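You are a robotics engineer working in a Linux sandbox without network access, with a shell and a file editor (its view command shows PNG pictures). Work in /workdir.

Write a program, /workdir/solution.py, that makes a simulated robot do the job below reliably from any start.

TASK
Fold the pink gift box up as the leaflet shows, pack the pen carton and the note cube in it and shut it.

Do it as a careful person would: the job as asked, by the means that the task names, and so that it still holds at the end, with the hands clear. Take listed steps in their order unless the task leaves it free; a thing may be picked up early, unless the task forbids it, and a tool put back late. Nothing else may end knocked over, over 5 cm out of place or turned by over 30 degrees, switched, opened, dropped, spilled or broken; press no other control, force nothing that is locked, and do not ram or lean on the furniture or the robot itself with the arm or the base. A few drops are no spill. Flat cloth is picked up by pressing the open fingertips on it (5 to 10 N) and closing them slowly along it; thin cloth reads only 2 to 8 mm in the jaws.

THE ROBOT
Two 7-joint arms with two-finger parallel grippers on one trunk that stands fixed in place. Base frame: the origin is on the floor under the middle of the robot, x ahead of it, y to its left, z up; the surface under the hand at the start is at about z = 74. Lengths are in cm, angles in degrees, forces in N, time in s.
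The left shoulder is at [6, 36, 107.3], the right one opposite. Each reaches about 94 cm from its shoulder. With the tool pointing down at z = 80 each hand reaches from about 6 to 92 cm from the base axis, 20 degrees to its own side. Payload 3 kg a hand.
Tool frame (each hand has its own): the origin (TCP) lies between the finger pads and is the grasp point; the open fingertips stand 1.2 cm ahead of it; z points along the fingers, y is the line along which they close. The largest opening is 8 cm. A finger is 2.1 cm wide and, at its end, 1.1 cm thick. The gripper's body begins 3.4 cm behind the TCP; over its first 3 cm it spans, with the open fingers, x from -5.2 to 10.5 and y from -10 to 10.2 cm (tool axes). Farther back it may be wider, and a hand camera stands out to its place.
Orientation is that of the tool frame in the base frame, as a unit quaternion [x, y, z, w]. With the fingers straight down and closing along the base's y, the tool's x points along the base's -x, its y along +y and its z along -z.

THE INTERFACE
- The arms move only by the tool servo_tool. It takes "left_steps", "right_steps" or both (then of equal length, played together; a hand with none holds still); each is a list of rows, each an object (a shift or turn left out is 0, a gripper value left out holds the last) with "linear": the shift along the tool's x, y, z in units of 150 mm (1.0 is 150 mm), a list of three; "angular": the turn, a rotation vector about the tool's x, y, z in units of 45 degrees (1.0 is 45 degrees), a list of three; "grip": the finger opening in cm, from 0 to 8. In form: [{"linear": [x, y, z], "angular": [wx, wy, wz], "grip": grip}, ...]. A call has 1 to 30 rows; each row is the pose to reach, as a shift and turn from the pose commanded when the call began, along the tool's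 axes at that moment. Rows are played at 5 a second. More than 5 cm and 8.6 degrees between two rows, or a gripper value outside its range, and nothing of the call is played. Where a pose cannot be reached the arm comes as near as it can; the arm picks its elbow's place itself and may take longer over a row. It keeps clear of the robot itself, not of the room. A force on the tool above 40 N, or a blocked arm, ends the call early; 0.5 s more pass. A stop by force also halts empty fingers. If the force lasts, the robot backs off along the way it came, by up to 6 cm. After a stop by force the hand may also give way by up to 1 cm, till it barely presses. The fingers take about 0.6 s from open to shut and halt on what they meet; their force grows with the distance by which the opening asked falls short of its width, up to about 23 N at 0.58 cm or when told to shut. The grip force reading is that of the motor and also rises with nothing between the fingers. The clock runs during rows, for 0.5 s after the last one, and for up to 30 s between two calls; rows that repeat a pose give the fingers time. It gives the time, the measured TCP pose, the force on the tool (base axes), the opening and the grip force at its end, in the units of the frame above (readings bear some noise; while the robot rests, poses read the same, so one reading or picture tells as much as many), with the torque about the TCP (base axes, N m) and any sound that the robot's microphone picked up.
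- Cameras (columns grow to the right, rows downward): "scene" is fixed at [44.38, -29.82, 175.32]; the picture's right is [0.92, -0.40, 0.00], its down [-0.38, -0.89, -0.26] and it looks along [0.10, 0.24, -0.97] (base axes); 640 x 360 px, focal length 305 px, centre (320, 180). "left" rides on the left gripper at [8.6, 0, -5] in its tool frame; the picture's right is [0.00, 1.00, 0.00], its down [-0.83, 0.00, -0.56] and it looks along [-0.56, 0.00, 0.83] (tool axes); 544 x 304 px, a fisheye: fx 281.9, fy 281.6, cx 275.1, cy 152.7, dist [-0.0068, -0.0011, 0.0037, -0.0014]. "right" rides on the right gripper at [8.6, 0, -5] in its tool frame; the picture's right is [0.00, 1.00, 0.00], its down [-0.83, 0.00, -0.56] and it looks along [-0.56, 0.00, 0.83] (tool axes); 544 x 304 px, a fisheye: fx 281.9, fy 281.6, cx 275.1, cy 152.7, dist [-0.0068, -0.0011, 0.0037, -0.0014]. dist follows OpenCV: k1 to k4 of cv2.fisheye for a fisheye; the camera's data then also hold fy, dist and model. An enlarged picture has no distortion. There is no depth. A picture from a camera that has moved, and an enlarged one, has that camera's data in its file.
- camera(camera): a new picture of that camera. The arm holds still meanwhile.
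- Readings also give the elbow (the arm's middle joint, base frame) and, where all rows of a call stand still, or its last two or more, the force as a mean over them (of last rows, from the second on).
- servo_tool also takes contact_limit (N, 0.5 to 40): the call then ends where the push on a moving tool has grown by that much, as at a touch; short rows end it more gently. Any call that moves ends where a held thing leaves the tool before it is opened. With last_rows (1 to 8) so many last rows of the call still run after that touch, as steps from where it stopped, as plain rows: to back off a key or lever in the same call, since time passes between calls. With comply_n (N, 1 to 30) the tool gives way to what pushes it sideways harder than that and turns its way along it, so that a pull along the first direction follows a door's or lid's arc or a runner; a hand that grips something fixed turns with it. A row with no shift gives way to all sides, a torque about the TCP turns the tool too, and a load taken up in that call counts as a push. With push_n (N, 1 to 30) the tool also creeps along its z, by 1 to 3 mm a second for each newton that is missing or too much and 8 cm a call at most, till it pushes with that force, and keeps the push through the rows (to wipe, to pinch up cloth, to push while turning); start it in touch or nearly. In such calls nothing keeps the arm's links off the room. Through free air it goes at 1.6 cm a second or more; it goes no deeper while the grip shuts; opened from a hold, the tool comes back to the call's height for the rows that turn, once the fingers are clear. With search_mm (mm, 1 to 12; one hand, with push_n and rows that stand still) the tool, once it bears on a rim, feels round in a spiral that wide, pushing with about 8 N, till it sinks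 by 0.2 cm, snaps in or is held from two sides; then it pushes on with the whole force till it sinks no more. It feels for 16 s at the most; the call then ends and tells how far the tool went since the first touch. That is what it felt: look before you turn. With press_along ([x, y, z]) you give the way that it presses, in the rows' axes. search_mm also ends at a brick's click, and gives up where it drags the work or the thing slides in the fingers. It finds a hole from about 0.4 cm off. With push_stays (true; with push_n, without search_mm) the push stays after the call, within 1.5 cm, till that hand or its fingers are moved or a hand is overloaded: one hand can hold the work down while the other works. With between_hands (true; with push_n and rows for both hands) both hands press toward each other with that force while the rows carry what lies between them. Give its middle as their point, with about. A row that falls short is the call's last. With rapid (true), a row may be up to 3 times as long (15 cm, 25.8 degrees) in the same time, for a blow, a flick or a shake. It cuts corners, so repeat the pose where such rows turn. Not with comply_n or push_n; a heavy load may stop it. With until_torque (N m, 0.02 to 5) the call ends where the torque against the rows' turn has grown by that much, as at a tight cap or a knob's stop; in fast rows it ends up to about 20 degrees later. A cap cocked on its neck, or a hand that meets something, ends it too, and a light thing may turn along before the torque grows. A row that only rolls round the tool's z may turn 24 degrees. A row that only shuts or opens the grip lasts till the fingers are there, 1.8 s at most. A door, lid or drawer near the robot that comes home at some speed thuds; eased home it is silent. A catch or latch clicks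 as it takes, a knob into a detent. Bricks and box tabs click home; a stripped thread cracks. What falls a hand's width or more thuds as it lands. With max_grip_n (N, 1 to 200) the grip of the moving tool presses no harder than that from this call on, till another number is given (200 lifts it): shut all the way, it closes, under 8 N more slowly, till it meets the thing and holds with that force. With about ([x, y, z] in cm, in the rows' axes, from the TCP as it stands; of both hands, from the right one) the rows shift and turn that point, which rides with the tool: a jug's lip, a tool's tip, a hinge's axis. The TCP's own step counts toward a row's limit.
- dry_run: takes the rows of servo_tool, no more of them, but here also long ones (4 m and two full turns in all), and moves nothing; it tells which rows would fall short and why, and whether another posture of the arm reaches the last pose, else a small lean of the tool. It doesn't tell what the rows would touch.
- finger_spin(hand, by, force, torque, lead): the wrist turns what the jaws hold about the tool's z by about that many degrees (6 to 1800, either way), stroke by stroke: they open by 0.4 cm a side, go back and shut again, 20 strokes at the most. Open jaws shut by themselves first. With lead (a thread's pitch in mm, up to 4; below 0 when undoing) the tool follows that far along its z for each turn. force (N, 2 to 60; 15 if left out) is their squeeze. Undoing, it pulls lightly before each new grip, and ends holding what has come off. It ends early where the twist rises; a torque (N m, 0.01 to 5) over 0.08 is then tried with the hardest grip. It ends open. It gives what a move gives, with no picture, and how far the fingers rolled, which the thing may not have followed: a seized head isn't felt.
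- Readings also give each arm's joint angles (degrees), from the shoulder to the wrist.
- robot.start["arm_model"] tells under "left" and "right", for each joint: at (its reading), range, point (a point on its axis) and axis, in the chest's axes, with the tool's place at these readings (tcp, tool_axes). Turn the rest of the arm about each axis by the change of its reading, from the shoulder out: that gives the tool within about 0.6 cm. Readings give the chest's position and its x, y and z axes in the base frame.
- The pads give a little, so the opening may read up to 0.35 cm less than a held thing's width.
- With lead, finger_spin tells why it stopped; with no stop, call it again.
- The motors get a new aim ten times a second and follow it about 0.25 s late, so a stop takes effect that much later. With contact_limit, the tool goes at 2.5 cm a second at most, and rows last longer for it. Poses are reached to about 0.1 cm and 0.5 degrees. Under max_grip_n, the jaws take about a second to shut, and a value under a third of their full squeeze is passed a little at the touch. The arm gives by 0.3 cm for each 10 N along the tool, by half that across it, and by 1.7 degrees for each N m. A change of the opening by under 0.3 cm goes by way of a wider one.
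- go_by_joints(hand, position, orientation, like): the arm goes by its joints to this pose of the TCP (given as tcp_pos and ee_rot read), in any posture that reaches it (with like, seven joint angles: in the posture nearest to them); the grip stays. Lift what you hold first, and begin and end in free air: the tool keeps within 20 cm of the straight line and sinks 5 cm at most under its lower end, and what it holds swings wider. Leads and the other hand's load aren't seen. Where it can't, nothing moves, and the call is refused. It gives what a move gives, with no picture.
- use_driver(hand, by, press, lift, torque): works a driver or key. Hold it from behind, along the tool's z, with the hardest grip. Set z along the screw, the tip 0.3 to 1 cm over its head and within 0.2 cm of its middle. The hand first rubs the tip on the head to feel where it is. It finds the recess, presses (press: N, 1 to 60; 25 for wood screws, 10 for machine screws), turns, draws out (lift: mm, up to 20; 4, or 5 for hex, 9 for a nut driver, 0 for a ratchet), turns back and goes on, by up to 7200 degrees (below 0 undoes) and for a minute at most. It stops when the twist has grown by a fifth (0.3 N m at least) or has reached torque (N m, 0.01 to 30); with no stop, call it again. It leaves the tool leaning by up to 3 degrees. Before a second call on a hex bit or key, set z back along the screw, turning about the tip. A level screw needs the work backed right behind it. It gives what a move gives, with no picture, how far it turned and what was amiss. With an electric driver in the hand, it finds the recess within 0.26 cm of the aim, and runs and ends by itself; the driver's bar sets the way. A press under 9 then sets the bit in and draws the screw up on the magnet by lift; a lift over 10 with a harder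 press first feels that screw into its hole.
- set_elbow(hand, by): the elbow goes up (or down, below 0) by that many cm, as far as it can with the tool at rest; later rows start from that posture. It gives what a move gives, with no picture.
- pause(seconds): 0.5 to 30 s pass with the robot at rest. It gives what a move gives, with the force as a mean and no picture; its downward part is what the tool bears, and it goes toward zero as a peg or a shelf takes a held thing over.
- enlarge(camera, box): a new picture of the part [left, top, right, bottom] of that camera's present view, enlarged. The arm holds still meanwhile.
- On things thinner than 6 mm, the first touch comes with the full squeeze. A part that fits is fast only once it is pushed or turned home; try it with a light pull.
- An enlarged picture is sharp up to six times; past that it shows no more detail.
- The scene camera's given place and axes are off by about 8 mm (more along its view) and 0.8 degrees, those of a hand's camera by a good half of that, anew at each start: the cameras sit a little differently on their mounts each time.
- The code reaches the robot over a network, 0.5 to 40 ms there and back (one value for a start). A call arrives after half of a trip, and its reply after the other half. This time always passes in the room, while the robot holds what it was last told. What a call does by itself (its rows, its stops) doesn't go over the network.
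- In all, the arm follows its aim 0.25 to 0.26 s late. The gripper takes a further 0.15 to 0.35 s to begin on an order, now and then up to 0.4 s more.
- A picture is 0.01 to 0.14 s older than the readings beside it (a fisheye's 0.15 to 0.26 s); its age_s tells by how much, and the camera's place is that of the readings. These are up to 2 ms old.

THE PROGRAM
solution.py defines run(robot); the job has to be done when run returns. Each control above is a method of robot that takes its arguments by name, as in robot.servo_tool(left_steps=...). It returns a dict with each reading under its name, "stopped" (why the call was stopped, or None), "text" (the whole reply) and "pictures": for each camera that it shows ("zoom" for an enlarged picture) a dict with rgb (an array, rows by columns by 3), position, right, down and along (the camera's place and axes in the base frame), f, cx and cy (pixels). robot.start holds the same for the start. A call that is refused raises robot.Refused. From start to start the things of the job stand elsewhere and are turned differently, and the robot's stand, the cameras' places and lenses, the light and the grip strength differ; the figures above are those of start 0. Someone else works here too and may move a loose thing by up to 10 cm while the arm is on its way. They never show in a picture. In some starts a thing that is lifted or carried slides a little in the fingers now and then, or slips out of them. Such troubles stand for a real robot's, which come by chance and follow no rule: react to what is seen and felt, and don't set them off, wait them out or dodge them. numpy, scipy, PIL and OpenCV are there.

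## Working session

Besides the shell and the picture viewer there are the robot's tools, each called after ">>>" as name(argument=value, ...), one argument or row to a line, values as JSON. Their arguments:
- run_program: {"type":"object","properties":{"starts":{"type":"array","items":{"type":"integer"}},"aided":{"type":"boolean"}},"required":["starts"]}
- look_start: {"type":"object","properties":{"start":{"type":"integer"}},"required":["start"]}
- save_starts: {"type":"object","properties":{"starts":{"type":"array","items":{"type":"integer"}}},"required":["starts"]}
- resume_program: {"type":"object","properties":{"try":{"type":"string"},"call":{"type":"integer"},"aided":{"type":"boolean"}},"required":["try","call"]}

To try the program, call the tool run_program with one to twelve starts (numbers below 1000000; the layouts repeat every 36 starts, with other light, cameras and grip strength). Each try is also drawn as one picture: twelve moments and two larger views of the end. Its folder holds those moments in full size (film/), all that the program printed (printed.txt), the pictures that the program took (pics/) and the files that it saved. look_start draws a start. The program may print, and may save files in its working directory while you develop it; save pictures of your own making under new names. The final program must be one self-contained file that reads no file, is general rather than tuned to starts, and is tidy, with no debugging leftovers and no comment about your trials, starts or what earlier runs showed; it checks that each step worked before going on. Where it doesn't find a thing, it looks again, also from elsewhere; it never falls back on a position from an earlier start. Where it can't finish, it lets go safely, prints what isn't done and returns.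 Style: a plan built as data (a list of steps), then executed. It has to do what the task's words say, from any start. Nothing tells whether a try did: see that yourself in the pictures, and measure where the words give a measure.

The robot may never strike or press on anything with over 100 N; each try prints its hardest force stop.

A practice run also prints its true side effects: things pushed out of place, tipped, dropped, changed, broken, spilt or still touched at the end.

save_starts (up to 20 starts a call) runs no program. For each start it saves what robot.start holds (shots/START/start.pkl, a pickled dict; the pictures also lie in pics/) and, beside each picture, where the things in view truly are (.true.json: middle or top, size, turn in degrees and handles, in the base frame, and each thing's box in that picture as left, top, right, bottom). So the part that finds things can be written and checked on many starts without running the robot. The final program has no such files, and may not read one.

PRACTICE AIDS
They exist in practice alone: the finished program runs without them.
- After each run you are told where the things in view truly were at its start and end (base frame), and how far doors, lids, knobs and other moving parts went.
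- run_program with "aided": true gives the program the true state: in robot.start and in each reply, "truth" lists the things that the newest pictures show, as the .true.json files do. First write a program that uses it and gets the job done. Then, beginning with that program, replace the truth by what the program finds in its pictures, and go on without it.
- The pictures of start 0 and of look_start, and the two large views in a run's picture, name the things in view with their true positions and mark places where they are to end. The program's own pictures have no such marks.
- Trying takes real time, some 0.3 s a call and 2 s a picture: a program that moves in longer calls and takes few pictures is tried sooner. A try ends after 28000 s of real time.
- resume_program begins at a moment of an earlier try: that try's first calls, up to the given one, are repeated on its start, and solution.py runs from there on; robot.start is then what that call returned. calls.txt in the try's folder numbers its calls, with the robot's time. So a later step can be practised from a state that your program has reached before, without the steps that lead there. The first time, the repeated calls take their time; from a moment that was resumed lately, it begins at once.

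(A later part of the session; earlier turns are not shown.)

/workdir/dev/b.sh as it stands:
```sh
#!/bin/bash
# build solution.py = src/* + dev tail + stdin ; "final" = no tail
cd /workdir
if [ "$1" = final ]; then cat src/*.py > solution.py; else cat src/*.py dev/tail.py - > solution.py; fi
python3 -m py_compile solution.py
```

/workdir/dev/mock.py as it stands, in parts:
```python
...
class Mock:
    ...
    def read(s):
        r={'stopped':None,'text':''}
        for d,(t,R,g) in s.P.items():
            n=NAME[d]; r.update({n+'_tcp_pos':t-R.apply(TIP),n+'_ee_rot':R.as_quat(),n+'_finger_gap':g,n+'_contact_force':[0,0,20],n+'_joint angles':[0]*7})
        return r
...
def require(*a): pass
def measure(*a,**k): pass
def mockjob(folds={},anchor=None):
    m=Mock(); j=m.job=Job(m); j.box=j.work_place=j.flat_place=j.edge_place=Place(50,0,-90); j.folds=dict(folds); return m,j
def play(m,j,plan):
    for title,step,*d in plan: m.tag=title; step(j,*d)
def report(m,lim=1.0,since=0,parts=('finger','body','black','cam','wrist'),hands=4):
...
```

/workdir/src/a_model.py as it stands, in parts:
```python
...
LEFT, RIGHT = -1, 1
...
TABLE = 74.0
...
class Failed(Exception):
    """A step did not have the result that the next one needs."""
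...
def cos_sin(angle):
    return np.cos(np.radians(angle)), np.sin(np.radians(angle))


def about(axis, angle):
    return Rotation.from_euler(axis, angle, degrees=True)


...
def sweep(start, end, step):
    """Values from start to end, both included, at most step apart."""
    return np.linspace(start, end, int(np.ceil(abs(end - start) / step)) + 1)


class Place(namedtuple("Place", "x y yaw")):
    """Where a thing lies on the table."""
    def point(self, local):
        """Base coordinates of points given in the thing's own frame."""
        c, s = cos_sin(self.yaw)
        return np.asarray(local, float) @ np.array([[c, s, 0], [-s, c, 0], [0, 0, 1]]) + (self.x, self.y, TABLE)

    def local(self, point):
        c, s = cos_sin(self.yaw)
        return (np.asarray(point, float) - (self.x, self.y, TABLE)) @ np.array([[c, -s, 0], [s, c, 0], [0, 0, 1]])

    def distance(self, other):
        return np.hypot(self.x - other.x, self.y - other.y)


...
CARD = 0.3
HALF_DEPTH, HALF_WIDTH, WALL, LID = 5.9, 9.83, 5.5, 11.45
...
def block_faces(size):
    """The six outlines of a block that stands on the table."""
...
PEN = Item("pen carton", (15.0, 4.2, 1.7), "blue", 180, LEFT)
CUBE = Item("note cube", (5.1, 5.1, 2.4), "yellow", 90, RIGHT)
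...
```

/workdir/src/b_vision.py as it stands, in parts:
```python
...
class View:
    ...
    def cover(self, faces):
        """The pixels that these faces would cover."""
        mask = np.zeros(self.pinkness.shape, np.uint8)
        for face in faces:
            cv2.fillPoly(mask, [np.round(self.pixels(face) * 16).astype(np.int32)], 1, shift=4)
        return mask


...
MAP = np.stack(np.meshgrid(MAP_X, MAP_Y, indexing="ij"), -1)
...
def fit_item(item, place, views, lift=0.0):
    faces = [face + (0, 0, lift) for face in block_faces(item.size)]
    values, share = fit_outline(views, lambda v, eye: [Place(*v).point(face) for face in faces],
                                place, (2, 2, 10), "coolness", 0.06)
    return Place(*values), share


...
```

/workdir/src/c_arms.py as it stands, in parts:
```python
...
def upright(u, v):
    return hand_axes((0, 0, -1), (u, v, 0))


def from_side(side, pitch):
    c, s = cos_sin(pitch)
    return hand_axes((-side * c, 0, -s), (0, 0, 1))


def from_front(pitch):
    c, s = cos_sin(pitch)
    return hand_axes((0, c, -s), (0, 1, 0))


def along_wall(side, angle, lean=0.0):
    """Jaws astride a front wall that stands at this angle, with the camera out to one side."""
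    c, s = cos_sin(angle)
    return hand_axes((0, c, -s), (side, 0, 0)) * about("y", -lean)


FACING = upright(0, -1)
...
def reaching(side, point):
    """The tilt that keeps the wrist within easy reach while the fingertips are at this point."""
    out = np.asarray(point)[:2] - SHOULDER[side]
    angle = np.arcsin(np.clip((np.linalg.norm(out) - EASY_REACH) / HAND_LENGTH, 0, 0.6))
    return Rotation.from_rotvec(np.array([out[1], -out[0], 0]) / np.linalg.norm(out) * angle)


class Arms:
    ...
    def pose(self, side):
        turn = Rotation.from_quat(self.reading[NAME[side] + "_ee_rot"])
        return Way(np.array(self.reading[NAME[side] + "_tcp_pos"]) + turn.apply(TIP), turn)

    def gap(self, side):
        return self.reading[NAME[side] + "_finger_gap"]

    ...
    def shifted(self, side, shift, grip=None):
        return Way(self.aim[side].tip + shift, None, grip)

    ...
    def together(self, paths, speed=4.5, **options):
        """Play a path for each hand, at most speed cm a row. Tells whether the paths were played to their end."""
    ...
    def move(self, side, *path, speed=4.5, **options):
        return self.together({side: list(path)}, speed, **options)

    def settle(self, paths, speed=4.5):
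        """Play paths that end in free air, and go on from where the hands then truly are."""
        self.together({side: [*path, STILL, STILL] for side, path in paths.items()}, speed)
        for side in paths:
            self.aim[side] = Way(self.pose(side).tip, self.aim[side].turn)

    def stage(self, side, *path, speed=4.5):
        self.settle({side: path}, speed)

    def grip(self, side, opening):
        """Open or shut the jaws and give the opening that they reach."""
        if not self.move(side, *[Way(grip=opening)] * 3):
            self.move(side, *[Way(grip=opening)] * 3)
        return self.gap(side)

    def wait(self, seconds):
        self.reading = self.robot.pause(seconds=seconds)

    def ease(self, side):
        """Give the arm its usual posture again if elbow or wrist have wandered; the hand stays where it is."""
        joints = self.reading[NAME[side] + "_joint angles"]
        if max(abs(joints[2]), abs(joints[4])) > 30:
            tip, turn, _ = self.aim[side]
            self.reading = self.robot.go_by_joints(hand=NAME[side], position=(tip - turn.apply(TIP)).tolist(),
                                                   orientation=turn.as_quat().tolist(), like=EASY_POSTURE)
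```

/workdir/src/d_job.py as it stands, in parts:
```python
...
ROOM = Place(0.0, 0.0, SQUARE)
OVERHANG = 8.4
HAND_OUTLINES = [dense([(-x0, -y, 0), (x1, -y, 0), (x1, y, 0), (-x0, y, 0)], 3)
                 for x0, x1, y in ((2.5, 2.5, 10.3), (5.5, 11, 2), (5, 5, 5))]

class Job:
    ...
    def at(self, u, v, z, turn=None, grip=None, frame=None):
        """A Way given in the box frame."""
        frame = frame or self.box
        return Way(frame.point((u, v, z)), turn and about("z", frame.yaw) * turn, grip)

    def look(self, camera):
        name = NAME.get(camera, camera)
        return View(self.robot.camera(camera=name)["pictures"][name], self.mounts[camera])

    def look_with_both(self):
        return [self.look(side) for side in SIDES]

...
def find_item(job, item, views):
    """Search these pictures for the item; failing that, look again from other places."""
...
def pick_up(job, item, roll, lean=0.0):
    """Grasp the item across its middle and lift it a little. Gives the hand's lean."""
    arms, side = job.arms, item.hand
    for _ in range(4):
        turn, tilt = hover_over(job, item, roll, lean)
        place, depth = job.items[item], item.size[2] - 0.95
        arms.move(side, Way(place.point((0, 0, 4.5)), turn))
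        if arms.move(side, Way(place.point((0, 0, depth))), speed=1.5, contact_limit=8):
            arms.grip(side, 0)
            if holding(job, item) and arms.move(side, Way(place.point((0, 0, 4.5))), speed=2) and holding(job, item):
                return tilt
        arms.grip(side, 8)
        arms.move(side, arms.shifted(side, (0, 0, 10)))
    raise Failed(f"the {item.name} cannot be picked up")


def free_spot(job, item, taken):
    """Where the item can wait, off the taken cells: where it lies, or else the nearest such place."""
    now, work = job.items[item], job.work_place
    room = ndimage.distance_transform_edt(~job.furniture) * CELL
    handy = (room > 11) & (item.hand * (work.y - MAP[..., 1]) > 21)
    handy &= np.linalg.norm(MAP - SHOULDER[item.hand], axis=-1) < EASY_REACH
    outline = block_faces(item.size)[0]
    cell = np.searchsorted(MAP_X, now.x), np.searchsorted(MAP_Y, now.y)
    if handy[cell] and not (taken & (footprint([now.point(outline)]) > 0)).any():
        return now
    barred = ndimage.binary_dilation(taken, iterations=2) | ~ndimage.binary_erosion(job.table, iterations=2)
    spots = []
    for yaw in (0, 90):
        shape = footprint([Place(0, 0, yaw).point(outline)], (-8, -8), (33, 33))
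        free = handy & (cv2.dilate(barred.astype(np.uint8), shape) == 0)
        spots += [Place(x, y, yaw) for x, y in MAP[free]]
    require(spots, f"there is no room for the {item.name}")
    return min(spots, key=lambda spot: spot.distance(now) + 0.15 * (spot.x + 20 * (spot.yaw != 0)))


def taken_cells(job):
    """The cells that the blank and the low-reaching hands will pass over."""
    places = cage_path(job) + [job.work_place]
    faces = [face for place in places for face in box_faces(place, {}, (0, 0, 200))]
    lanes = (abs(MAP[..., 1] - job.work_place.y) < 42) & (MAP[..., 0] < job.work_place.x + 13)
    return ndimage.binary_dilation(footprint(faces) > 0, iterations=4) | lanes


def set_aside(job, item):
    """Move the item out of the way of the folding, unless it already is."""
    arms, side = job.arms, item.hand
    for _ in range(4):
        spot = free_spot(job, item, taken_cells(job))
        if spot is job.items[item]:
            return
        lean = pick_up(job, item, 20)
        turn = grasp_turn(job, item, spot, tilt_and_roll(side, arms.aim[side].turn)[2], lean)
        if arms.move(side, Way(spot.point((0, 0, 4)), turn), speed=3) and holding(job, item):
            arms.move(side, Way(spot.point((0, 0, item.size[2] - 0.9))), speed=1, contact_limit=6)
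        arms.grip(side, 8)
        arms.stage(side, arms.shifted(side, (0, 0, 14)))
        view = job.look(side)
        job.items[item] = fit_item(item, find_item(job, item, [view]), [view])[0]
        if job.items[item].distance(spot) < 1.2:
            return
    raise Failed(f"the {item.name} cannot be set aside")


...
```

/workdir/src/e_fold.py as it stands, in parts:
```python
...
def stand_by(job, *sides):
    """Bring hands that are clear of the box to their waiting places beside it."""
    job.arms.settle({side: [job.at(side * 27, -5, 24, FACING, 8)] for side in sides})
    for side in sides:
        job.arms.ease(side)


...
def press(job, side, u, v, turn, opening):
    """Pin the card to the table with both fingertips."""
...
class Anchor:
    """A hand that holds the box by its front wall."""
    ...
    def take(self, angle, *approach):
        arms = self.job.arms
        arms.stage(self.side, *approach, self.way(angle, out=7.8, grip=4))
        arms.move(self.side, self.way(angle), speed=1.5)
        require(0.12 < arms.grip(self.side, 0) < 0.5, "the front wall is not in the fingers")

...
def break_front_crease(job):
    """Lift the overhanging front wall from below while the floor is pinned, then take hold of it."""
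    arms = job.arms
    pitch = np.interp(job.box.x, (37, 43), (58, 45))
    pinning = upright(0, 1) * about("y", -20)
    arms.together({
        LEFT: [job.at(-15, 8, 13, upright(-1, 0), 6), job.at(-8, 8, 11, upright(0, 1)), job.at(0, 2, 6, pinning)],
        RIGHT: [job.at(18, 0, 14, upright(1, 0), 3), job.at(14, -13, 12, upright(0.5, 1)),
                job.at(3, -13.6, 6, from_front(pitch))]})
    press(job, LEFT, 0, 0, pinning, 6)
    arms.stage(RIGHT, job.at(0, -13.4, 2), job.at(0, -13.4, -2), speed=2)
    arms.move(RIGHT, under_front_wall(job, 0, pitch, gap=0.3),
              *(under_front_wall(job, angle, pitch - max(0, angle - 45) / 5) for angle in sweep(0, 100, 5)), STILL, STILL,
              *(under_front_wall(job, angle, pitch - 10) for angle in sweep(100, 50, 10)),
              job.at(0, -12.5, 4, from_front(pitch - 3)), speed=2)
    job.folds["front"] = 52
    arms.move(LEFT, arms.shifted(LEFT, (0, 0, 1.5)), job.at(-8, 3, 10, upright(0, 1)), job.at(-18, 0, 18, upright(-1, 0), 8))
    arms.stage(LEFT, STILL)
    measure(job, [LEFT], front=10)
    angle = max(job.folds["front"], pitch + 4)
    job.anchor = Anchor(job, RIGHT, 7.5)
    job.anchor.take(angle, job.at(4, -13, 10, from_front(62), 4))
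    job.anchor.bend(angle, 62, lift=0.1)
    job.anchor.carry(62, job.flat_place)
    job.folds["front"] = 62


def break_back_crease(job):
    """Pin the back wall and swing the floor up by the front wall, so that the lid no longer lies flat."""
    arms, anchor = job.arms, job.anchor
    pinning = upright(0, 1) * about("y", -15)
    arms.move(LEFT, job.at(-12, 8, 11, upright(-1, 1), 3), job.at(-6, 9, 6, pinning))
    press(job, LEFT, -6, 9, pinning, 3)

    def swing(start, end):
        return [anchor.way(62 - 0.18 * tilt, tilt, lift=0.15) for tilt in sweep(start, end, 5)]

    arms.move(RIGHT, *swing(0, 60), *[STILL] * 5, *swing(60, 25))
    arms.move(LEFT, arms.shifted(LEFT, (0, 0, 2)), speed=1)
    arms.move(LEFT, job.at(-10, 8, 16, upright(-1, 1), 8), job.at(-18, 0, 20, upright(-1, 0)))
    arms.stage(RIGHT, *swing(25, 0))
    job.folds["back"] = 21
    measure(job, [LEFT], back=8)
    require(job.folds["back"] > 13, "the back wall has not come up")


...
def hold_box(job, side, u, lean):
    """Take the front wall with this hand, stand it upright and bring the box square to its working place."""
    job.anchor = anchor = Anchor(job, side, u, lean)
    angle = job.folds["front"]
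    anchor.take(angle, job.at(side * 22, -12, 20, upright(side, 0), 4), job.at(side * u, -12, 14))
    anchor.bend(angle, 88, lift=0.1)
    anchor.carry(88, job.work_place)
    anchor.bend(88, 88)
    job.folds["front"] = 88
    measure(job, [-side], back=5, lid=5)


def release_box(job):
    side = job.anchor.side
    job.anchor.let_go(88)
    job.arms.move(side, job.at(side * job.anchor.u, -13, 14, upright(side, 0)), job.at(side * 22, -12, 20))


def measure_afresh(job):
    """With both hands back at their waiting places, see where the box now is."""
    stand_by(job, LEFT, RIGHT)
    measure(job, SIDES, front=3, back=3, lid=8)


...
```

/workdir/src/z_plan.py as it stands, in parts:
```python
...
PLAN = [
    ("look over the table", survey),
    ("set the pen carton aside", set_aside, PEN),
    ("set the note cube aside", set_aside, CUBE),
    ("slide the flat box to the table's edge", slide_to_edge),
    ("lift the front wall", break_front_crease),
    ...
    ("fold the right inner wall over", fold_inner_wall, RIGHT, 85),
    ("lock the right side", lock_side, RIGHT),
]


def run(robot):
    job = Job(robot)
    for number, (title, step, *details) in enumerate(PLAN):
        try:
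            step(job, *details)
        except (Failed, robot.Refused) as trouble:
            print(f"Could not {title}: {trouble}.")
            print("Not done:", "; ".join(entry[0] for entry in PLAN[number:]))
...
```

```bash
cd /workdir; cat > src/f_close.py <<'E'


# ---------------------------------------------------------------- wings and tuck flap

def fold_wing(job, side):
    """Sweep the lid's wing round with one finger and pinch it flat, so that it springs back to just past square."""
    arms, turn = job.arms, from_side(side, 35)

    def behind(u, v, z):
        return job.at(side * (u + 0.6), v + 3.85, z, turn, 5.5)

    arms.move(side, job.at(side * 25, 4, 16, from_side(side, 60), 5.5), job.at(side * 22, 10, 13, turn))
    arms.stage(side, behind(18, 8.4, 11.5))
    arms.move(side, behind(12.3, 8.4, 11.5), speed=3)
    arms.move(side, *(behind(*spot) for spot in ((12.3, 4.6, 11.5), (11.8, 3.4, 11.5), (11, 2.4, 11.8), (9.9, 1.8, 12.4),
                                                 (8.6, 1.8, 13), (7.4, 2, 13), (6.3, 2.3, 13))), STILL, speed=0.6)
    arms.move(side, *(job.at(side * 6.9, 6.3, 13, grip=opening) for opening in (5, 4, 3, 2, 0, 0, 0, 0, 0)))
    arms.wait(1)
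    layers = arms.gap(side)
    arms.move(side, *[job.at(side * 6.9, 5, 13, grip=5)] * 3, job.at(side * 16, 5, 16), speed=2)
    arms.move(side, job.at(side * 25, 0, 20, from_side(side, 60)))
    require(0.36 < layers < 0.8, "the wing has not come round")
    job.folds["wing", side] = 97


def on_lid(ajar, along):
    """v and z of a point on the lid, this far from its crease, when the lid is this many degrees from shut."""
    c, s = cos_sin(ajar)
    return np.array([np.interp(ajar, (92, 110), (5.9, 6.45)) - along * c, 5.63 + along * s])


def lid_ajar(job):
    return 180 - job.folds["back"] - job.folds["lid"]


def on_flap(job, ajar, tilt, out=0.2, grip=None):
    """Jaws on the tuck flap, which leans to the front by tilt."""
    c, s = cos_sin(tilt)
    return job.at(-3.2, *(on_lid(ajar, LID) + out * np.array([-s, c])), along_wall(LEFT, 90 - tilt, 10), grip)


def fold_flap(job):
    """Keep the tuck flap upright and lay the lid back under it. The lid stays leaning back, clear for packing."""
    arms = job.arms
    arms.stage(LEFT, job.at(-22, 4, 28, upright(-1, 0), 5), job.at(-8, 6.5, 28), on_flap(job, 93, 0, out=6.5))
    arms.move(LEFT, on_flap(job, 93, 0), speed=2)
    require(0.12 < arms.grip(LEFT, 0) < 0.5, "the tuck flap is not in the fingers")
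    arms.move(LEFT, *(on_flap(job, ajar, np.interp(ajar, (116, 170), (0, 17))) for ajar in sweep(93, 170, 6)), *[STILL] * 5)
    arms.move(LEFT, *(on_flap(job, ajar, 16) for ajar in sweep(162, 128, 7)))
    arms.grip(LEFT, 4)
    arms.move(LEFT, on_flap(job, 128, 16, out=8), job.at(-24, 6, 24, upright(-1, 0), 8), speed=3)
    job.folds.update(back=84, lid=-31, flap=52)
    measure(job, [LEFT], lid=8, flap=10)
    require(job.folds["flap"] > 35 and lid_ajar(job) > 118, "tuck flap and lid are not bent as they should be")


# ---------------------------------------------------------------- packing

Berth = namedtuple("Berth", "v turn roll lean release opening")
BERTHS = {PEN: Berth(-2.25, upright(-1, 0), 90, 0, 3.8, 4.7), CUBE: Berth(2.85, FACING, 0, 12, 2.0, 6.5)}


def in_box(job, item):
    """Where the item belongs."""
    return Place(*job.box.point((0, BERTHS[item].v, 0))[:2], job.box.yaw)


def drift(job, item, view):
    """How far the carried item is from lying over its berth, as u and v, from the other hand's picture."""
    tip = job.arms.pose(item.hand).tip
    along = job.arms.aim[item.hand].turn.apply([1, 0, 0])[:2]
    lift = tip[2] - TABLE - item.size[2] + GRASP_DEPTH
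    fits = [fit_item(item, Place(*(tip[:2] + slid * along), job.box.yaw), [view], lift) for slid in (0, -2, 2)]
    place, share = max(fits, key=lambda fit: fit[1])
    if share < 0.3:
        place = Place(*tip[:2], 0)
    return job.box.local((place.x, place.y, 0))[:2] - (0, BERTHS[item].v)


def lower_into_box(job, item, lean):
    """Carry the held item in from the front and let it down on its berth. Tells whether it was still held."""
    arms, side, berth = job.arms, item.hand, BERTHS[item]
    turn = berth.turn * about("y", -lean)
    spot = np.array([0, berth.v])
    sliding = abs(berth.turn.apply([1, 0, 0])[:2])
    route = job.at(side * 25, -8, 4.5, turn), job.at(side * 21, -8, 8), job.at(0, -8, 8), job.at(*spot, 8), STILL
    if not (arms.move(side, *route, speed=3.5) and holding(job, item)):
        return False
    arms.stage(side, job.at(*spot, 8))
    for height in (8, berth.release):
        if not arms.move(side, job.at(*spot, height), speed=0.8, contact_limit=6) and not holding(job, item):
            return False
        view = job.look(-side)
        job.box = fit_box(job.box, job.folds, {}, [view])[0]
        spot += job.box.local(arms.pose(side).tip)[:2] * sliding - spot * sliding
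        spot = np.clip(spot - drift(job, item, view) * sliding, (-3, berth.v - 2.5), (3, berth.v + 1.2))
        arms.move(side, job.at(*spot, job.box.local(arms.aim[side].tip)[2]), STILL, speed=0.6)
    return holding(job, item)


def packed(job, item):
    """Look down into the box with the item's hand: does the item lie on its berth?"""
    view = job.look(item.hand)
    place, share = fit_item(item, in_box(job, item), [view], CARD)
    u, v, _ = job.box.local((place.x, place.y, 0))
    top = view.cover([place.point(block_faces(item.size)[1])]) > 0
    return view.colours[item.colour][top].mean() > 0.2 and abs(u) < 9 - item.size[0] / 2 and abs(v) < 6 - item.size[1] / 2


def pack(job, item):
    arms, side, berth = job.arms, item.hand, BERTHS[item]
    for _ in range(4):
        arms.stage(-side, job.at(-side * 27, -14, 20, FACING, 8), job.at(-side * 17, -17, 15))
        lean = pick_up(job, item, berth.roll, berth.lean)
        measure(job, [-side], lid=3, flap=3)
        arrived = lower_into_box(job, item, lean)
        arms.grip(side, berth.opening)
        arms.move(side, arms.shifted(side, (0, 0, 5)), speed=1.5)
        arms.move(-side, job.at(-side * 29, -14, 22))
        u, v, _ = job.box.local(arms.aim[side].tip)
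        if not arrived:
            arms.move(side, job.at(u, min(v, -2), 24))
        arms.stage(side, job.at(0, -2.5 * (item is PEN), 14, berth.turn, 8))
        inside = packed(job, item)
        arms.move(side, job.at(0, -9, 16), job.at(side * 27, -9, 22))
        stand_by(job, side)
        if inside:
            return
        job.items[item] = find_item(job, item, job.look_with_both() + [job.look("scene")])
        u, v, _ = job.box.local((*job.items[item][:2], 0))
        require(abs(u) > 12 or abs(v) > 8, f"the {item.name} has come to lie badly in the box")
    raise Failed(f"the {item.name} keeps slipping from the fingers")


# ---------------------------------------------------------------- shutting the lid

def behind_lid(job, ajar, gap=0.0):
    """Shut fingertips that push the lid from behind: on its far edge at first, then nearer its crease."""
    (c, s), (lean_c, lean_s) = cos_sin(ajar), cos_sin(15)
    face = on_lid(ajar, np.interp(ajar, (47, 55, 72, 80), (6, 7, 11, LID))) + (CARD / 2 + gap) * np.array([s, c])
    tip = face + 1.05 * np.clip((ajar - 15) / 4, -1, 1) * np.array([lean_c, -lean_s])
    tip -= np.interp(ajar, (67, 80), (0, 0.9)) * np.array([lean_s, lean_c])
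    way = job.at(0, *tip, upright(0, 1) * about("y", -15), 0)
    return way._replace(turn=reaching(LEFT, job.box.point((0, tip[0] + 3.5, 0))) * way.turn)


def at_front(job, v, z):
    return job.at(0, v, z, from_front(35), 4)


def bring_lid_down(job):
    """With the right hand as a stop on the front wall, push the lid till it is two thirds shut."""
    arms, ajar = job.arms, lid_ajar(job) + 3
    start = behind_lid(job, ajar, gap=1.5)
    arms.together({LEFT: [job.at(-24, 8, 27, upright(-1, 1), 0), job.at(-12, 17, 27, upright(0, 1)),
                          start._replace(tip=np.append(start.tip[:2], TABLE + 25))],
                   RIGHT: [job.at(22, -14, 18, upright(1, 0), 4), job.at(10, -16, 14, upright(0.3, 1)), at_front(job, -13, 9)]})
    arms.settle({LEFT: [start], RIGHT: [at_front(job, -8, 6.4)]}, speed=3)
    arms.move(RIGHT, at_front(job, -6.2, 5.7))
    arms.move(LEFT, *(behind_lid(job, angle) for angle in sweep(ajar, 35, 4)), STILL)
    arms.move(RIGHT, at_front(job, -7.5, 6.1), at_front(job, -12, 6.5), at_front(job, -12, 13), STILL, speed=2)
    job.folds.update(back=91, lid=48)
    measure(job, [RIGHT], lid=3, flap=5)


def tuck_flap_in(job):
    """Bend the flap under from the front, lower it with the lid behind the front wall, and press the lid home."""
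    arms = job.arms
    arms.move(RIGHT, *(at_front(job, *spot) for spot in ((-8.6, 12.6), (-7.6, 11.2), (-6.6, 10.2), (-5.8, 9.6), (-5.3, 9.3))),
              STILL, speed=0.5)
    ajar = sweep(35, 15, 2)
    arms.together({LEFT: [behind_lid(job, angle) for angle in ajar],
                   RIGHT: [at_front(job, np.interp(angle, (15, 35), (-5.95, -5.3)), 6.2 + (angle - 15) * 0.157) for angle in ajar]})
    arms.move(RIGHT, at_front(job, -9, 6.2), at_front(job, -9, 4), speed=1)
    arms.move(LEFT, job.at(0, -0.3, 5.4), speed=0.25, contact_limit=16)
    arms.move(RIGHT, at_front(job, -6.6, 4), STILL, STILL, speed=0.4, contact_limit=5)
    arms.together({LEFT: [arms.shifted(LEFT, (0, 0, 1)), arms.shifted(LEFT, (0, 0, 20))],
                   RIGHT: [at_front(job, -9, 4.5), at_front(job, -15, 11)]}, speed=2)
    arms.together({LEFT: [job.at(-16, 4, 27, upright(-1, 1))], RIGHT: [job.at(12, -16, 16, upright(0.5, 1))]})


def shut_lid(job):
    for _ in range(3):
        bring_lid_down(job)
        tuck_flap_in(job)
        stand_by(job, LEFT, RIGHT)
        job.arms.wait(3)
        views = job.look_with_both()
        fits = [fit_box(job.box, {**job.folds, "back": 90, "lid": lid, "flap": flap}, {"lid": 8}, views)
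                for lid, flap in ((90, 88), (75, 92), (55, 65), (35, 62))]
        job.box, job.folds, share = max(fits, key=lambda fit: fit[2])
        require(share > 0.3, "the box is not where and as it should be")
        if lid_ajar(job) < 6:
            return
        require(lid_ajar(job) > 28, "the lid stays ajar")
    raise Failed("the tuck flap does not go in")
E
python3 - <<'E'
import re
p='/workdir/src/z_plan.py'; s=open(p).read()
s=s.replace('''    ("lock the right side", lock_side, RIGHT),
''','''    ("lock the right side", lock_side, RIGHT),
    ("fold the right wing", fold_wing, RIGHT),
    ("let go of the box", release_box),
    ("hold the box with the right hand", hold_box, RIGHT, 2.6, 9),
    ("fold the left wing", fold_wing, LEFT),
    ("fold the tuck flap", fold_flap),
    ("let go of the box", release_box),
    ("pack the pen carton", pack, PEN),
    ("pack the note cube", pack, CUBE),
    ("shut the lid", shut_lid),
''')
open(p,'w').write(s)
p='/workdir/src/e_fold.py'; s=open(p).read()
s=s.replace('''    job.arms.move(side, job.at(side * job.anchor.u, -13, 14, upright(side, 0)), job.at(side * 22, -12, 20))
''','''    job.arms.move(side, job.at(side * job.anchor.u, -13, 14, upright(side, 0)), job.at(side * 22, -12, 20))
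    measure_afresh(job)
''')
s=s.replace('''    anchor.take(angle, job.at(side * 22, -12, 20, upright(side, 0), 4), job.at(side * u, -12, 14))''','''    anchor.take(angle, job.at(side * 22, -12, 20, upright(side, 0), 4), job.at(side * u, -12, 13))''')
s=s.replace('''    pinning = upright(0, 1) * about("y", -15)
    arms.move(LEFT, job.at(-12, 8, 11, upright(-1, 1), 3), job.at(-6, 9, 6, pinning))
    press(job, LEFT, -6, 9, pinning, 3)
''','''    pinning = about("y", -12) * upright(0, 1) * about("y", -15)
    arms.move(LEFT, job.at(-14, 8, 11, upright(-1, 1), 0), job.at(-8, 9, 6, pinning))
    press(job, LEFT, -8, 9, pinning, 0)
    arms.ease(RIGHT)
''').replace('''    arms.ease(RIGHT)

    def swing''','''
    def swing''')
s=s.replace('''    job.anchor.take(angle, job.at(4, -13, 10, from_front(62), 4))
''','''    arms.stage(RIGHT, job.at(4, -13, 10, from_front(62), 4), job.anchor.way(angle, out=10))
    arms.ease(RIGHT)
    job.anchor.take(angle)
''').replace("Anchor(job, RIGHT, 7.5)","Anchor(job, RIGHT, 7.5, 5)")
open(p,'w').write(s)
p='/workdir/src/d_job.py'; s=open(p).read()
s=s.replace("item.size[2] - 0.95","item.size[2] - GRASP_DEPTH").replace("item.size[2] - 0.9)","item.size[2] - GRASP_DEPTH + 0.05)").replace("OVERHANG = 8.4\n","OVERHANG = 8.4\nGRASP_DEPTH = 0.95\n")
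s=s.replace('''    handy = (room > 11) & (item.hand * (work.y - MAP[..., 1]) > 21)''','''    handy = (room > 7.5) & (item.hand * (work.y - MAP[..., 1]) > 22)''')
s=s.replace('''    if handy[cell] and not''','''    if handy[cell] and room[cell] > 11 and not''')
s=s.replace('''        spots += [Place(x, y, yaw) for x, y in MAP[free]]
    require(spots, f"there is no room for the {item.name}")
    return min(spots, key=lambda spot: spot.distance(now) + 0.15 * (spot.x + 20 * (spot.yaw != 0)))
''','''        spots += [(np.hypot(x - now.x, y - now.y) + 0.15 * x + 8 * max(0, 12 - own), Place(x, y, yaw))
                  for (x, y), own in zip(MAP[free], room[free])]
    require(spots, f"there is no room for the {item.name}")
    return min(spots)[1]
''')
s=s.replace('''    lanes = (abs(MAP[..., 1] - job.work_place.y) < 42) & (MAP[..., 0] < job.work_place.x + 13)
''','''    aside, behind = abs(MAP[..., 1] - job.work_place.y), MAP[..., 0] - job.work_place.x
    lanes = (aside < 35.5) & (behind < 12) | (aside < 25) & (behind < 16)
''')
open(p,'w').write(s)
E
cat > /tmp/t.py <<'E'
exec(open('/workdir/dev/mock.py').read())
def pick_up(job,item,roll,lean):
    job.arms.move(item.hand,job.at(item.hand*26,17,24,FACING),job.at(item.hand*26,17,4.5,upright(-1,0) if item is PEN else FACING*about('y',-12),item.size[1])); return lean
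def holding(*a): return True
def drift(*a): return np.zeros(2)
def packed(*a): return True
Job.look=lambda *a:None
def fit_box(place,folds,*a): return place,folds,1
m,j=mockjob(); play(m,j,PLAN[4:5]); n0=len(m.rec); play(m,j,PLAN[5:7]); report(m,since=n0,parts=('body','black','cam'),hands=7); play(m,j,PLAN[7:22]); j.folds['lid']=3; n=len(m.rec); play(m,j,PLAN[22:]); report(m,since=n,lim=1.3,parts=('body','black','cam','wrist'),hands=6)
E
python3 /tmp/t.py
```

```text
== bend the back crease
  #19 hands 6.4 at [ 7.5  0.9 12.8]
== stand the front wall up
  #23 r body/floor 0.9 at [ 7.5 -4.7  2.4]
  #23 r body/back 0.7 at [ 7.5 -4.7  2.4]
  #23 r body/('back ear', 1) 0.7 at [ 7.5 -4.7  2.4]
  #23 r body/('outer', 1) 0.9 at [ 7.5 -4.7  2.4]
  #24 hands 5.4 at [-7.5 -3.6  5.8]
  #25 hands 5.3 at [-7.5 -3.6  4.8]
  #26 r body/floor 0.8 at [ 7.5 -4.7  2.2]
  #26 r body/back 0.5 at [ 7.5 -4.7  2.2]
  #26 r body/('back ear', 1) 0.5 at [ 7.5 -4.7  2.2]
  #26 r body/('outer', 1) 0.8 at [ 7.5 -4.7  2.2]
  #26 hands 5.3 at [ 7.5 -4.7  2.2]
  #27 r body/floor 0.8 at [ 7.5 -4.7  2.2]
  #27 r body/back 0.5 at [ 7.5 -4.7  2.2]
  #27 r body/('back ear', 1) 0.5 at [ 7.5 -4.7  2.2]
  #27 r body/('outer', 1) 0.8 at [ 7.5 -4.7  2.2]
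  #27 hands 5.3 at [ 7.5 -4.7  2.2]
  #28 hands 5.1 at [ 7.5 -3.8  3.8]
== fold the right wing
  #125 r body/('wing', 1) -0.1 at [ 6.9  6.1 13. ]
  #125 r black/('wing', 1) -0.1 at [ 6.9  6.1 13. ]
  #125 r body/lid 0.7 at [ 6.9  6.1 13. ]
  #125 r body/flap 1.2 at [ 6.9  6.1 13. ]
  #126 r body/lid 0.7 at [ 6.9  6.3 13. ]
  #126 r body/flap 1.2 at [ 6.9  6.3 13. ]
  #126 r body/('wing', 1) -0.0 at [ 6.9  6.3 13. ]
  #126 r black/('wing', 1) -0.0 at [ 6.9  6.3 13. ]
  #127 r body/lid 0.7 at [ 6.9  5.  13. ]
  #127 r body/flap 1.2 at [ 6.9  5.  13. ]
  #127 r body/('wing', 1) -0.1 at [ 6.9  5.  13. ]
  #127 r black/('wing', 1) -0.1 at [ 6.9  5.  13. ]
== let go of the box
  #129 l body/front 0.9 at [-7.  -6.   2.5]
  #129 l body/('front ear', -1) 1.1 at [-7.  -6.   2.5]
  #129 l body/('outer', -1) 0.9 at [-7.  -6.   2.5]
  #129 l body/('rim', -1) 0.9 at [-7.  -6.   2.5]
  #129 l body/('inner', -1) 0.9 at [-7.  -6.   2.5]
  #130 l body/front 0.9 at [-7.  -6.   2.5]
  #130 l body/('front ear', -1) 1.1 at [-7.  -6.   2.5]
  #130 l body/('outer', -1) 0.9 at [-7.  -6.   2.5]
  #130 l body/('rim', -1) 0.9 at [-7.  -6.   2.5]
  #130 l body/('inner', -1) 0.9 at [-7.  -6.   2.5]
== hold the box with the right hand
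  #135 r body/front 1.0 at [ 2.6 -6.   2.5]
  #136 r body/front 1.0 at [ 2.6 -6.   2.5]
  #137 r body/front 1.1 at [ 2.6 -6.   2.6]
  #138 r body/front 1.1 at [ 2.6 -6.   2.6]
  #139 r body/front 1.1 at [ 2.6 -6.   2.6]
  #140 r body/front 0.7 at [ 2.6 -6.   2.2]
== fold the left wing
  #144 l body/('wing', -1) -0.1 at [-6.9  6.1 13. ]
  #144 l black/('wing', -1) -0.1 at [-6.9  6.1 13. ]
  #144 hands 5.2 at [-6.9  6.1 13. ]
  #144 l body/lid 0.7 at [-6.9  6.1 13. ]
  #144 l body/flap 1.2 at [-6.9  6.1 13. ]
  #145 l body/lid 0.7 at [-6.9  6.3 13. ]
  #145 l body/flap 1.2 at [-6.9  6.3 13. ]
  #145 l body/('wing', -1) -0.0 at [-6.9  6.3 13. ]
  #145 l black/('wing', -1) -0.0 at [-6.9  6.3 13. ]
  #145 hands 5.5 at [-6.9  6.3 13. ]
  #146 l body/lid 0.7 at [-6.9  5.  13. ]
  #146 l body/flap 1.2 at [-6.9  5.  13. ]
  #146 l body/('wing', -1) -0.1 at [-6.9  5.  13. ]
  #146 l black/('wing', -1) -0.1 at [-6.9  5.  13. ]
  #146 hands 4.6 at [-6.9  5.  13. ]
== fold the tuck flap
  #148 hands 5.0 at [-3.2  6.5 23.6]
  #149 hands 5.0 at [-3.2  6.5 23.6]
  #150 hands 2.7 at [-3.2  6.5 17.3]
  #150 l body/flap 0.1 at [-3.2  6.5 17.3]
  #150 l black/flap 1.2 at [-3.2  6.5 17.3]
  #151 l body/flap 0.1 at [-3.2  6.5 17.3]
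  #151 l black/flap 1.2 at [-3.2  6.5 17.3]
  #151 hands 2.9 at [-3.2  6.5 17.3]
  #152 l body/flap -0.1 at [-3.2 17.  10.1]
  #152 l black/flap 1.0 at [-3.2  7.9 17.1]
  #152 hands 2.6 at [-3.2  9.2 16.9]
  #152 l body/lid -0.1 at [-3.2 17.4  9. ]
  #152 l wrist/flap -0.1 at [-3.2 17.7  7.8]
  #152 l body/('wing', -1) 1.3 at [-3.2 17.7  7.8]
  #152 l wrist/lid 0.7 at [-3.2 17.7  7.8]
  #153 l body/lid -0.1 at [-3.2 15.4 12.9]
  #153 l body/flap -0.1 at [-3.2 16.1 11.8]
  #153 l wrist/flap -0.1 at [-3.2 16.8 10.6]
  #153 hands 2.2 at [-3.2 13.4 14.8]
  #154 l body/lid 0.0 at [-3.2 13.4 14.8]
  #154 l body/flap -0.1 at [-3.2 13.4 14.8]
  #154 hands 2.2 at [-3.2 13.4 14.8]
  #155 l body/flap -0.1 at [-3.2 12.7 17.3]
  #155 hands 2.0 at [-3.2 12.7 17.3]
== let go of the box
  #156 r body/front 1.0 at [ 2.6 -6.   2.5]
  #157 r body/front 1.0 at [ 2.6 -6.   2.5]
== pack the pen carton
  #163 hands 0.9 at [-0. -8.  8.]
  #164 hands 5.4 at [ 0.  -2.3  8. ]
  #165 hands 5.4 at [ 0.  -2.2  8. ]
  #166 hands 5.4 at [ 0.  -2.2  8. ]
  #167 hands 5.4 at [ 0.  -2.2  4.5]
  #167 l body/lid 0.4 at [ 0.  -2.2  3.8]
  #168 l body/lid 0.4 at [ 0.  -2.2  3.8]
  #168 hands 5.4 at [ 0.  -2.2  3.8]
  #169 l body/lid 0.4 at [ 0.  -2.2  3.8]
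  #169 hands 5.4 at [ 0.  -2.2  3.8]
  #170 l body/lid 1.2 at [ 0.  -2.2  5. ]
  #170 hands 5.4 at [ 0.  -2.2  6.3]
== pack the note cube
  #177 hands 2.9 at [-0. -8.  8.]
  #181 r body/('outer', -1) 0.4 at [0.  2.9 2. ]
  #181 r body/('rim', -1) 0.2 at [0.  2.9 2. ]
  #181 r body/('inner', -1) 0.3 at [0.  2.9 2. ]
  #181 r body/('outer', 1) 0.4 at [0.  2.9 2. ]
  #181 r body/('rim', 1) 0.2 at [0.  2.9 2. ]
  #181 r body/('inner', 1) 0.3 at [0.  2.9 2. ]
  #181 r body/('back ear', -1) 1.1 at [0.  2.9 2. ]
  #181 r body/('back ear', 1) 1.1 at [0.  2.9 2. ]
  #181 r cam/front 1.0 at [0.  2.9 2. ]
  #182 r body/('back ear', -1) 1.1 at [0.  2.9 2. ]
  #182 r body/('outer', -1) 0.4 at [0.  2.9 2. ]
  #182 r body/('rim', -1) 0.2 at [0.  2.9 2. ]
  #182 r body/('inner', -1) 0.3 at [0.  2.9 2. ]
  #182 r body/('back ear', 1) 1.1 at [0.  2.9 2. ]
  #182 r body/('outer', 1) 0.4 at [0.  2.9 2. ]
  #182 r body/('rim', 1) 0.2 at [0.  2.9 2. ]
  #182 r body/('inner', 1) 0.3 at [0.  2.9 2. ]
  #182 r cam/front 1.0 at [0.  2.9 2. ]
  #183 r body/('back ear', -1) 1.1 at [0.  2.9 2. ]
  #183 r body/('outer', -1) 0.4 at [0.  2.9 2. ]
  #183 r body/('rim', -1) 0.2 at [0.  2.9 2. ]
  #183 r body/('inner', -1) 0.3 at [0.  2.9 2. ]
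  #183 r body/('back ear', 1) 1.1 at [0.  2.9 2. ]
  #183 r body/('outer', 1) 0.4 at [0.  2.9 2. ]
  #183 r body/('rim', 1) 0.2 at [0.  2.9 2. ]
  #183 r body/('inner', 1) 0.3 at [0.  2.9 2. ]
  #183 r cam/front 1.0 at [0.  2.9 2. ]
== shut the lid
  #190 l black/flap -0.1 at [ 0.  15.9 12.2]
  #192 l black/flap 0.0 at [-0.  14.7 13.2]
  #192 l body/flap -0.1 at [-0.  12.8 14.5]
  #192 l cam/flap -0.1 at [-0.   2.3  9.2]
  #192 hands 3.9 at [-0.   2.1  8.9]
  #192 l cam/lid -0.1 at [-0.   2.1  8.9]
  #192 l body/('wing', -1) 0.7 at [-0.   2.9  9.8]
  #192 l body/('wing', 1) 0.7 at [-0.   2.9  9.8]
  #193 hands 5.3 at [-0.  -7.5  6.1]
  #194 hands 4.0 at [-0.  -5.3  9.3]
  #194 r body/flap 0.9 at [-0.  -5.3  9.3]
  #195 r body/flap 0.5 at [-0.  -5.6  8.1]
  #195 hands 2.4 at [-0.   0.1  7.3]
  #195 l black/lid 0.6 at [-0.   0.1  7.3]
  #195 l black/flap 0.6 at [-0.   0.1  7.3]
  #195 l body/lid 0.7 at [-0.   0.1  7.3]
  #195 l body/('wing', -1) 0.7 at [-0.   0.1  7.3]
  #195 l body/('wing', 1) 0.7 at [-0.   0.1  7.3]
  #196 hands 3.1 at [-0.  -6.7  6.2]
  #197 l body/lid -0.1 at [-0.  -0.1  6.1]
  #197 l body/('wing', -1) 0.1 at [-0.  -0.1  6.1]
  #197 l body/('wing', 1) 0.1 at [-0.  -0.1  6.1]
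  #197 l black/lid -0.1 at [-0.  -0.3  5.4]
  #197 l black/flap -0.1 at [-0.  -0.2  5.9]
  #197 hands 4.7 at [-0.   0.1  7.1]
  #198 hands 2.5 at [ 0.  -6.6  4. ]
  #199 l body/lid -0.0 at [-0.  -0.3  6.4]
  #199 l body/('wing', -1) 0.1 at [-0.  -0.3  6.4]
  #199 l body/('wing', 1) 0.1 at [-0.  -0.3  6.4]
  #199 l black/lid -0.1 at [-0.  -0.3  6.4]
  #199 l black/flap -0.1 at [-0.  -0.3  6.4]
  #199 hands 3.5 at [-0.  -0.3  6.4]
```

```bash
cd /workdir; python3 - <<'E'
p='/workdir/src/f_close.py'; s=open(p).read()
s=s.replace("job.at(-side * 27, -14, 20, FACING, 8), job.at(-side * 17, -17, 15))","job.at(-side * 27, -16, 20, FACING, 8), job.at(-side * 20, -19, 15))")
s=s.replace('''        spot += job.box.local(arms.pose(side).tip)[:2] * sliding - spot * sliding
        spot = np.clip(spot - drift(job, item, view) * sliding, (-3, berth.v - 2.5), (3, berth.v + 1.2))
''','''        wanted = job.box.local(arms.aim[side].tip)[:2] - drift(job, item, view)
        spot = np.clip(np.where(sliding, wanted, spot), (-3, berth.v - 2.5), (3, berth.v + 1.2))
''').replace("sliding = abs(berth.turn.apply([1, 0, 0])[:2])","sliding = abs(berth.turn.apply([1, 0, 0])[:2]) > 0.5")
open(p,'w').write(s)
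E
echo "def run(robot): dev(robot)" | dev/b.sh
```

```text
(no output)
```

>>> run_program(
  starts=[26,30],
  aided=true,
)

```text
start 26: the program ran to its end; ended at 114 s after 58 calls; force stops 1, the hardest at 40 N; side effects: none; picture: runs/055_start26/film.png
truly, at the start (base frame, cm): pink gift box middle [59.4, 6.9, 74.1], turned 140.0 degrees; pen carton middle [58.6, 30.9, 74.8], turned -163.0 degrees; pink gift box inside top [59.1, 6.6, 74.3], turned 140.0 degrees; note cube middle [59.0, -22.6, 75.2], turned 39.0 degrees; pink gift box right front ear middle [55.6, 21.2, 74.1], turned to -0.0 degrees (shut 90.0, open 0.0); pink gift box left lid wing middle [56.5, -13.2, 74.1], turned to 0.0 degrees (shut 90.0, open 0.0); pink gift box right inner wall middle [45.1, 18.9, 74.1], turned to 0.0 degrees (shut 90.0, open 0.0); pink gift box right wall top middle [47.4, 17.0, 74.1], turned to 0.0 degrees (shut 90.0, open 0.0); pink gift box right outer wall middle [49.7, 15.0, 74.1], turned to -0.0 degrees (shut 90.0, open 0.0); pink gift box lid middle [48.4, -6.2, 74.1], turned to -0.0 degrees (shut 90.0, open 0.0); pink gift box left back ear middle [63.2, -7.4, 74.1], turned to 0.0 degrees (shut 90.0, open 0.0); pink gift box tuck flap middle [43.2, -12.5, 74.1], turned to -0.0 degrees (shut 90.0, open 0.0); pink gift box back wall middle [53.8, 0.3, 74.1], turned to -0.0 degrees (shut 90.0, open 0.0); pink gift box front wall middle [64.9, 13.5, 74.1], turned to 0.0 degrees (shut 90.0, open 0.0); pink gift box left outer wall middle [69.1, -1.2, 74.1], turned to -0.0 degrees (shut 90.0, open 0.0); pink gift box left wall top middle [71.4, -3.2, 74.1], turned to 0.0 degrees (shut 90.0, open 0.0)
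truly, at the end (base frame, cm): pink gift box middle [40.8, 2.7, 74.2], turned -133.0 degrees; pen carton middle [58.0, 38.5, 74.8], turned 180.0 degrees; pink gift box inside top [41.1, 2.5, 74.3], turned -133.0 degrees; note cube middle [65.2, -29.4, 75.2], turned 1.0 degrees; pink gift box right back ear middle [38.9, -11.9, 74.2], turned to 0.0 degrees (shut 90.0, open 0.0); pink gift box left lid wing middle [60.8, -1.1, 74.2], turned to 0.0 degrees (shut 90.0, open 0.0); pink gift box right lid wing middle [46.3, -16.9, 74.2], turned to -0.1 degrees (shut 90.0, open 0.0); pink gift box left back ear middle [55.3, 5.9, 74.2], turned to 0.0 degrees (shut 90.0, open 0.0); pink gift box right outer wall middle [32.3, -6.5, 74.1], turned to -0.1 degrees (shut 90.0, open 0.0); pink gift box right wall top middle [30.2, -8.8, 74.1], turned to -0.0 degrees (shut 90.0, open 0.0); pink gift box lid middle [53.5, -8.9, 74.2], turned to 0.1 degrees (shut 90.0, open 0.0); pink gift box left outer wall middle [49.4, 12.0, 74.2], turned to 0.0 degrees (shut 90.0, open 0.0); pink gift box back wall middle [47.2, -3.1, 74.2], turned to 0.0 degrees (shut 90.0, open 0.0); pink gift box left wall top middle [51.5, 14.3, 74.2], turned to 0.4 degrees (shut 90.0, open 0.0); pink gift box right inner wall middle [28.2, -11.0, 74.1], turned to -0.0 degrees (shut 90.0, open 0.0); pink gift box left inner wall middle [53.5, 16.5, 74.2], turned to 0.1 degrees (shut 90.0, open 0.0)
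truly, parts that move: pink gift box right front ear turns from 90 (shut) to 0 (open) degrees: -0 at the start, -0 to 0.1 on the way, 0 at the end; pink gift box left lid wing turns from 90 (shut) to 0 (open) degrees: 0 at the start, 0 to 0 on the way, 0 at the end; pink gift box right inner wall turns from 90 (shut) to 0 (open) degrees: 0 at the start, 0 to 0 on the way, -0 at the end; pink gift box right wall top turns from 90 (shut) to 0 (open) degrees: 0 at the start, 0 to 0 on the way, -0 at the end; pink gift box right outer wall turns from 90 (shut) to 0 (open) degrees: -0 at the start, -0.1 to -0 on the way, -0.1 at the end; pink gift box lid turns from 90 (shut) to 0 (open) degrees: -0 at the start, -0 to 0.1 on the way, 0.1 at the end; pink gift box left back ear turns from 90 (shut) to 0 (open) degrees: 0 at the start, 0 to 0 on the way, 0 at the end; pink gift box tuck flap turns from 90 (shut) to 0 (open) degrees: -0 at the start, -0.4 to -0 on the way, -0.4 at the end
FAILED slide the flat box to the table's edge the hand was blocked

start 30: the program ran to its end; ended at 84 s after 45 calls; force stops 0; side effects: desk set is still touched; picture: runs/055_start30/film.png
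truly, at the start (base frame, cm): pink gift box middle [39.9, 9.7, 74.1], turned -99.0 degrees; pen carton middle [51.0, 39.9, 74.8], turned 87.0 degrees; pink gift box inside top [40.3, 9.6, 74.3], turned -99.0 degrees; note cube middle [50.2, -28.3, 75.2], turned -79.0 degrees; pink gift box left inner wall middle [42.7, 28.2, 74.1], turned to 0.0 degrees (shut 90.0, open 0.0); pink gift box left wall top middle [42.2, 25.2, 74.1], turned to 0.0 degrees (shut 90.0, open 0.0); pink gift box right lid wing middle [55.4, -3.5, 74.1], turned to 0.0 degrees (shut 90.0, open 0.0); pink gift box left back ear middle [50.1, 20.4, 74.1], turned to 0.0 degrees (shut 90.0, open 0.0); pink gift box left outer wall middle [41.8, 22.2, 74.1], turned to -0.0 degrees (shut 90.0, open 0.0); pink gift box right back ear middle [46.5, -3.5, 74.1], turned to 0.0 degrees (shut 90.0, open 0.0); pink gift box left lid wing middle [58.6, 17.7, 74.1], turned to 0.0 degrees (shut 90.0, open 0.0); pink gift box left front ear middle [33.3, 22.9, 74.1], turned to -0.0 degrees (shut 90.0, open 0.0); pink gift box right inner wall middle [37.1, -8.8, 74.1], turned to 0.0 degrees (shut 90.0, open 0.0); pink gift box right wall top middle [37.6, -5.8, 74.1], turned to 0.0 degrees (shut 90.0, open 0.0); pink gift box right outer wall middle [38.0, -2.8, 74.1], turned to -0.0 degrees (shut 90.0, open 0.0); pink gift box lid middle [56.9, 7.1, 74.1], turned to -0.0 degrees (shut 90.0, open 0.0)
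truly, at the end (base frame, cm): pink gift box middle [36.2, 6.6, 74.1], turned -93.0 degrees; pen carton middle [50.5, 44.5, 74.8], turned 0.0 degrees; pink gift box inside top [36.6, 6.6, 74.3], turned -93.0 degrees; note cube middle [50.3, -33.0, 75.2], turned -90.0 degrees; pink gift box front wall middle [27.5, 7.0, 74.1], turned to 0.0 degrees (shut 90.0, open 0.0); pink gift box back wall middle [44.8, 6.2, 74.2], turned to 0.0 degrees (shut 90.0, open 0.0); pink gift box right outer wall middle [35.6, -6.0, 74.2], turned to 0.1 degrees (shut 90.0, open 0.0); pink gift box left outer wall middle [36.7, 19.2, 74.1], turned to 0.0 degrees (shut 90.0, open 0.0); pink gift box left front ear middle [28.2, 19.1, 74.2], turned to 0.0 degrees (shut 90.0, open 0.0); pink gift box right front ear middle [27.1, -5.1, 74.2], turned to 0.1 degrees (shut 90.0, open 0.0); pink gift box right back ear middle [44.1, -5.8, 74.2], turned to 0.0 degrees (shut 90.0, open 0.0); pink gift box left back ear middle [45.2, 18.3, 74.2], turned to 0.1 degrees (shut 90.0, open 0.0); pink gift box right wall top middle [35.5, -9.1, 74.2], turned to -0.0 degrees (shut 90.0, open 0.0); pink gift box left wall top middle [36.9, 22.3, 74.2], turned to -0.0 degrees (shut 90.0, open 0.0); pink gift box lid middle [53.3, 5.9, 74.2], turned to 0.1 degrees (shut 90.0, open 0.0); pink gift box right inner wall middle [35.3, -12.1, 74.2], turned to -0.0 degrees (shut 90.0, open 0.0)
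truly, parts that move: pink gift box left inner wall turns from 90 (shut) to 0 (open) degrees: 0 at the start, 0 to 0 on the way, -0 at the end; pink gift box left wall top turns from 90 (shut) to 0 (open) degrees: 0 at the start, 0 to 0 on the way, -0 at the end; pink gift box right lid wing turns from 90 (shut) to 0 (open) degrees: 0 at the start, 0 to 0.1 on the way, 0.1 at the end; pink gift box left back ear turns from 90 (shut) to 0 (open) degrees: 0 at the start, 0 to 0.1 on the way, 0.1 at the end; pink gift box left outer wall turns from 90 (shut) to 0 (open) degrees: -0 at the start, -0 to -0 on the way, 0 at the end; pink gift box right back ear turns from 90 (shut) to 0 (open) degrees: 0 at the start, 0 to 0 on the way, 0 at the end; pink gift box left lid wing turns from 90 (shut) to 0 (open) degrees: 0 at the start, 0 to 0 on the way, 0 at the end; pink gift box left front ear turns from 90 (shut) to 0 (open) degrees: -0 at the start, -0 to -0 on the way, 0 at the end
FAILED lift the front wall a pose is out of the arm's reach
```

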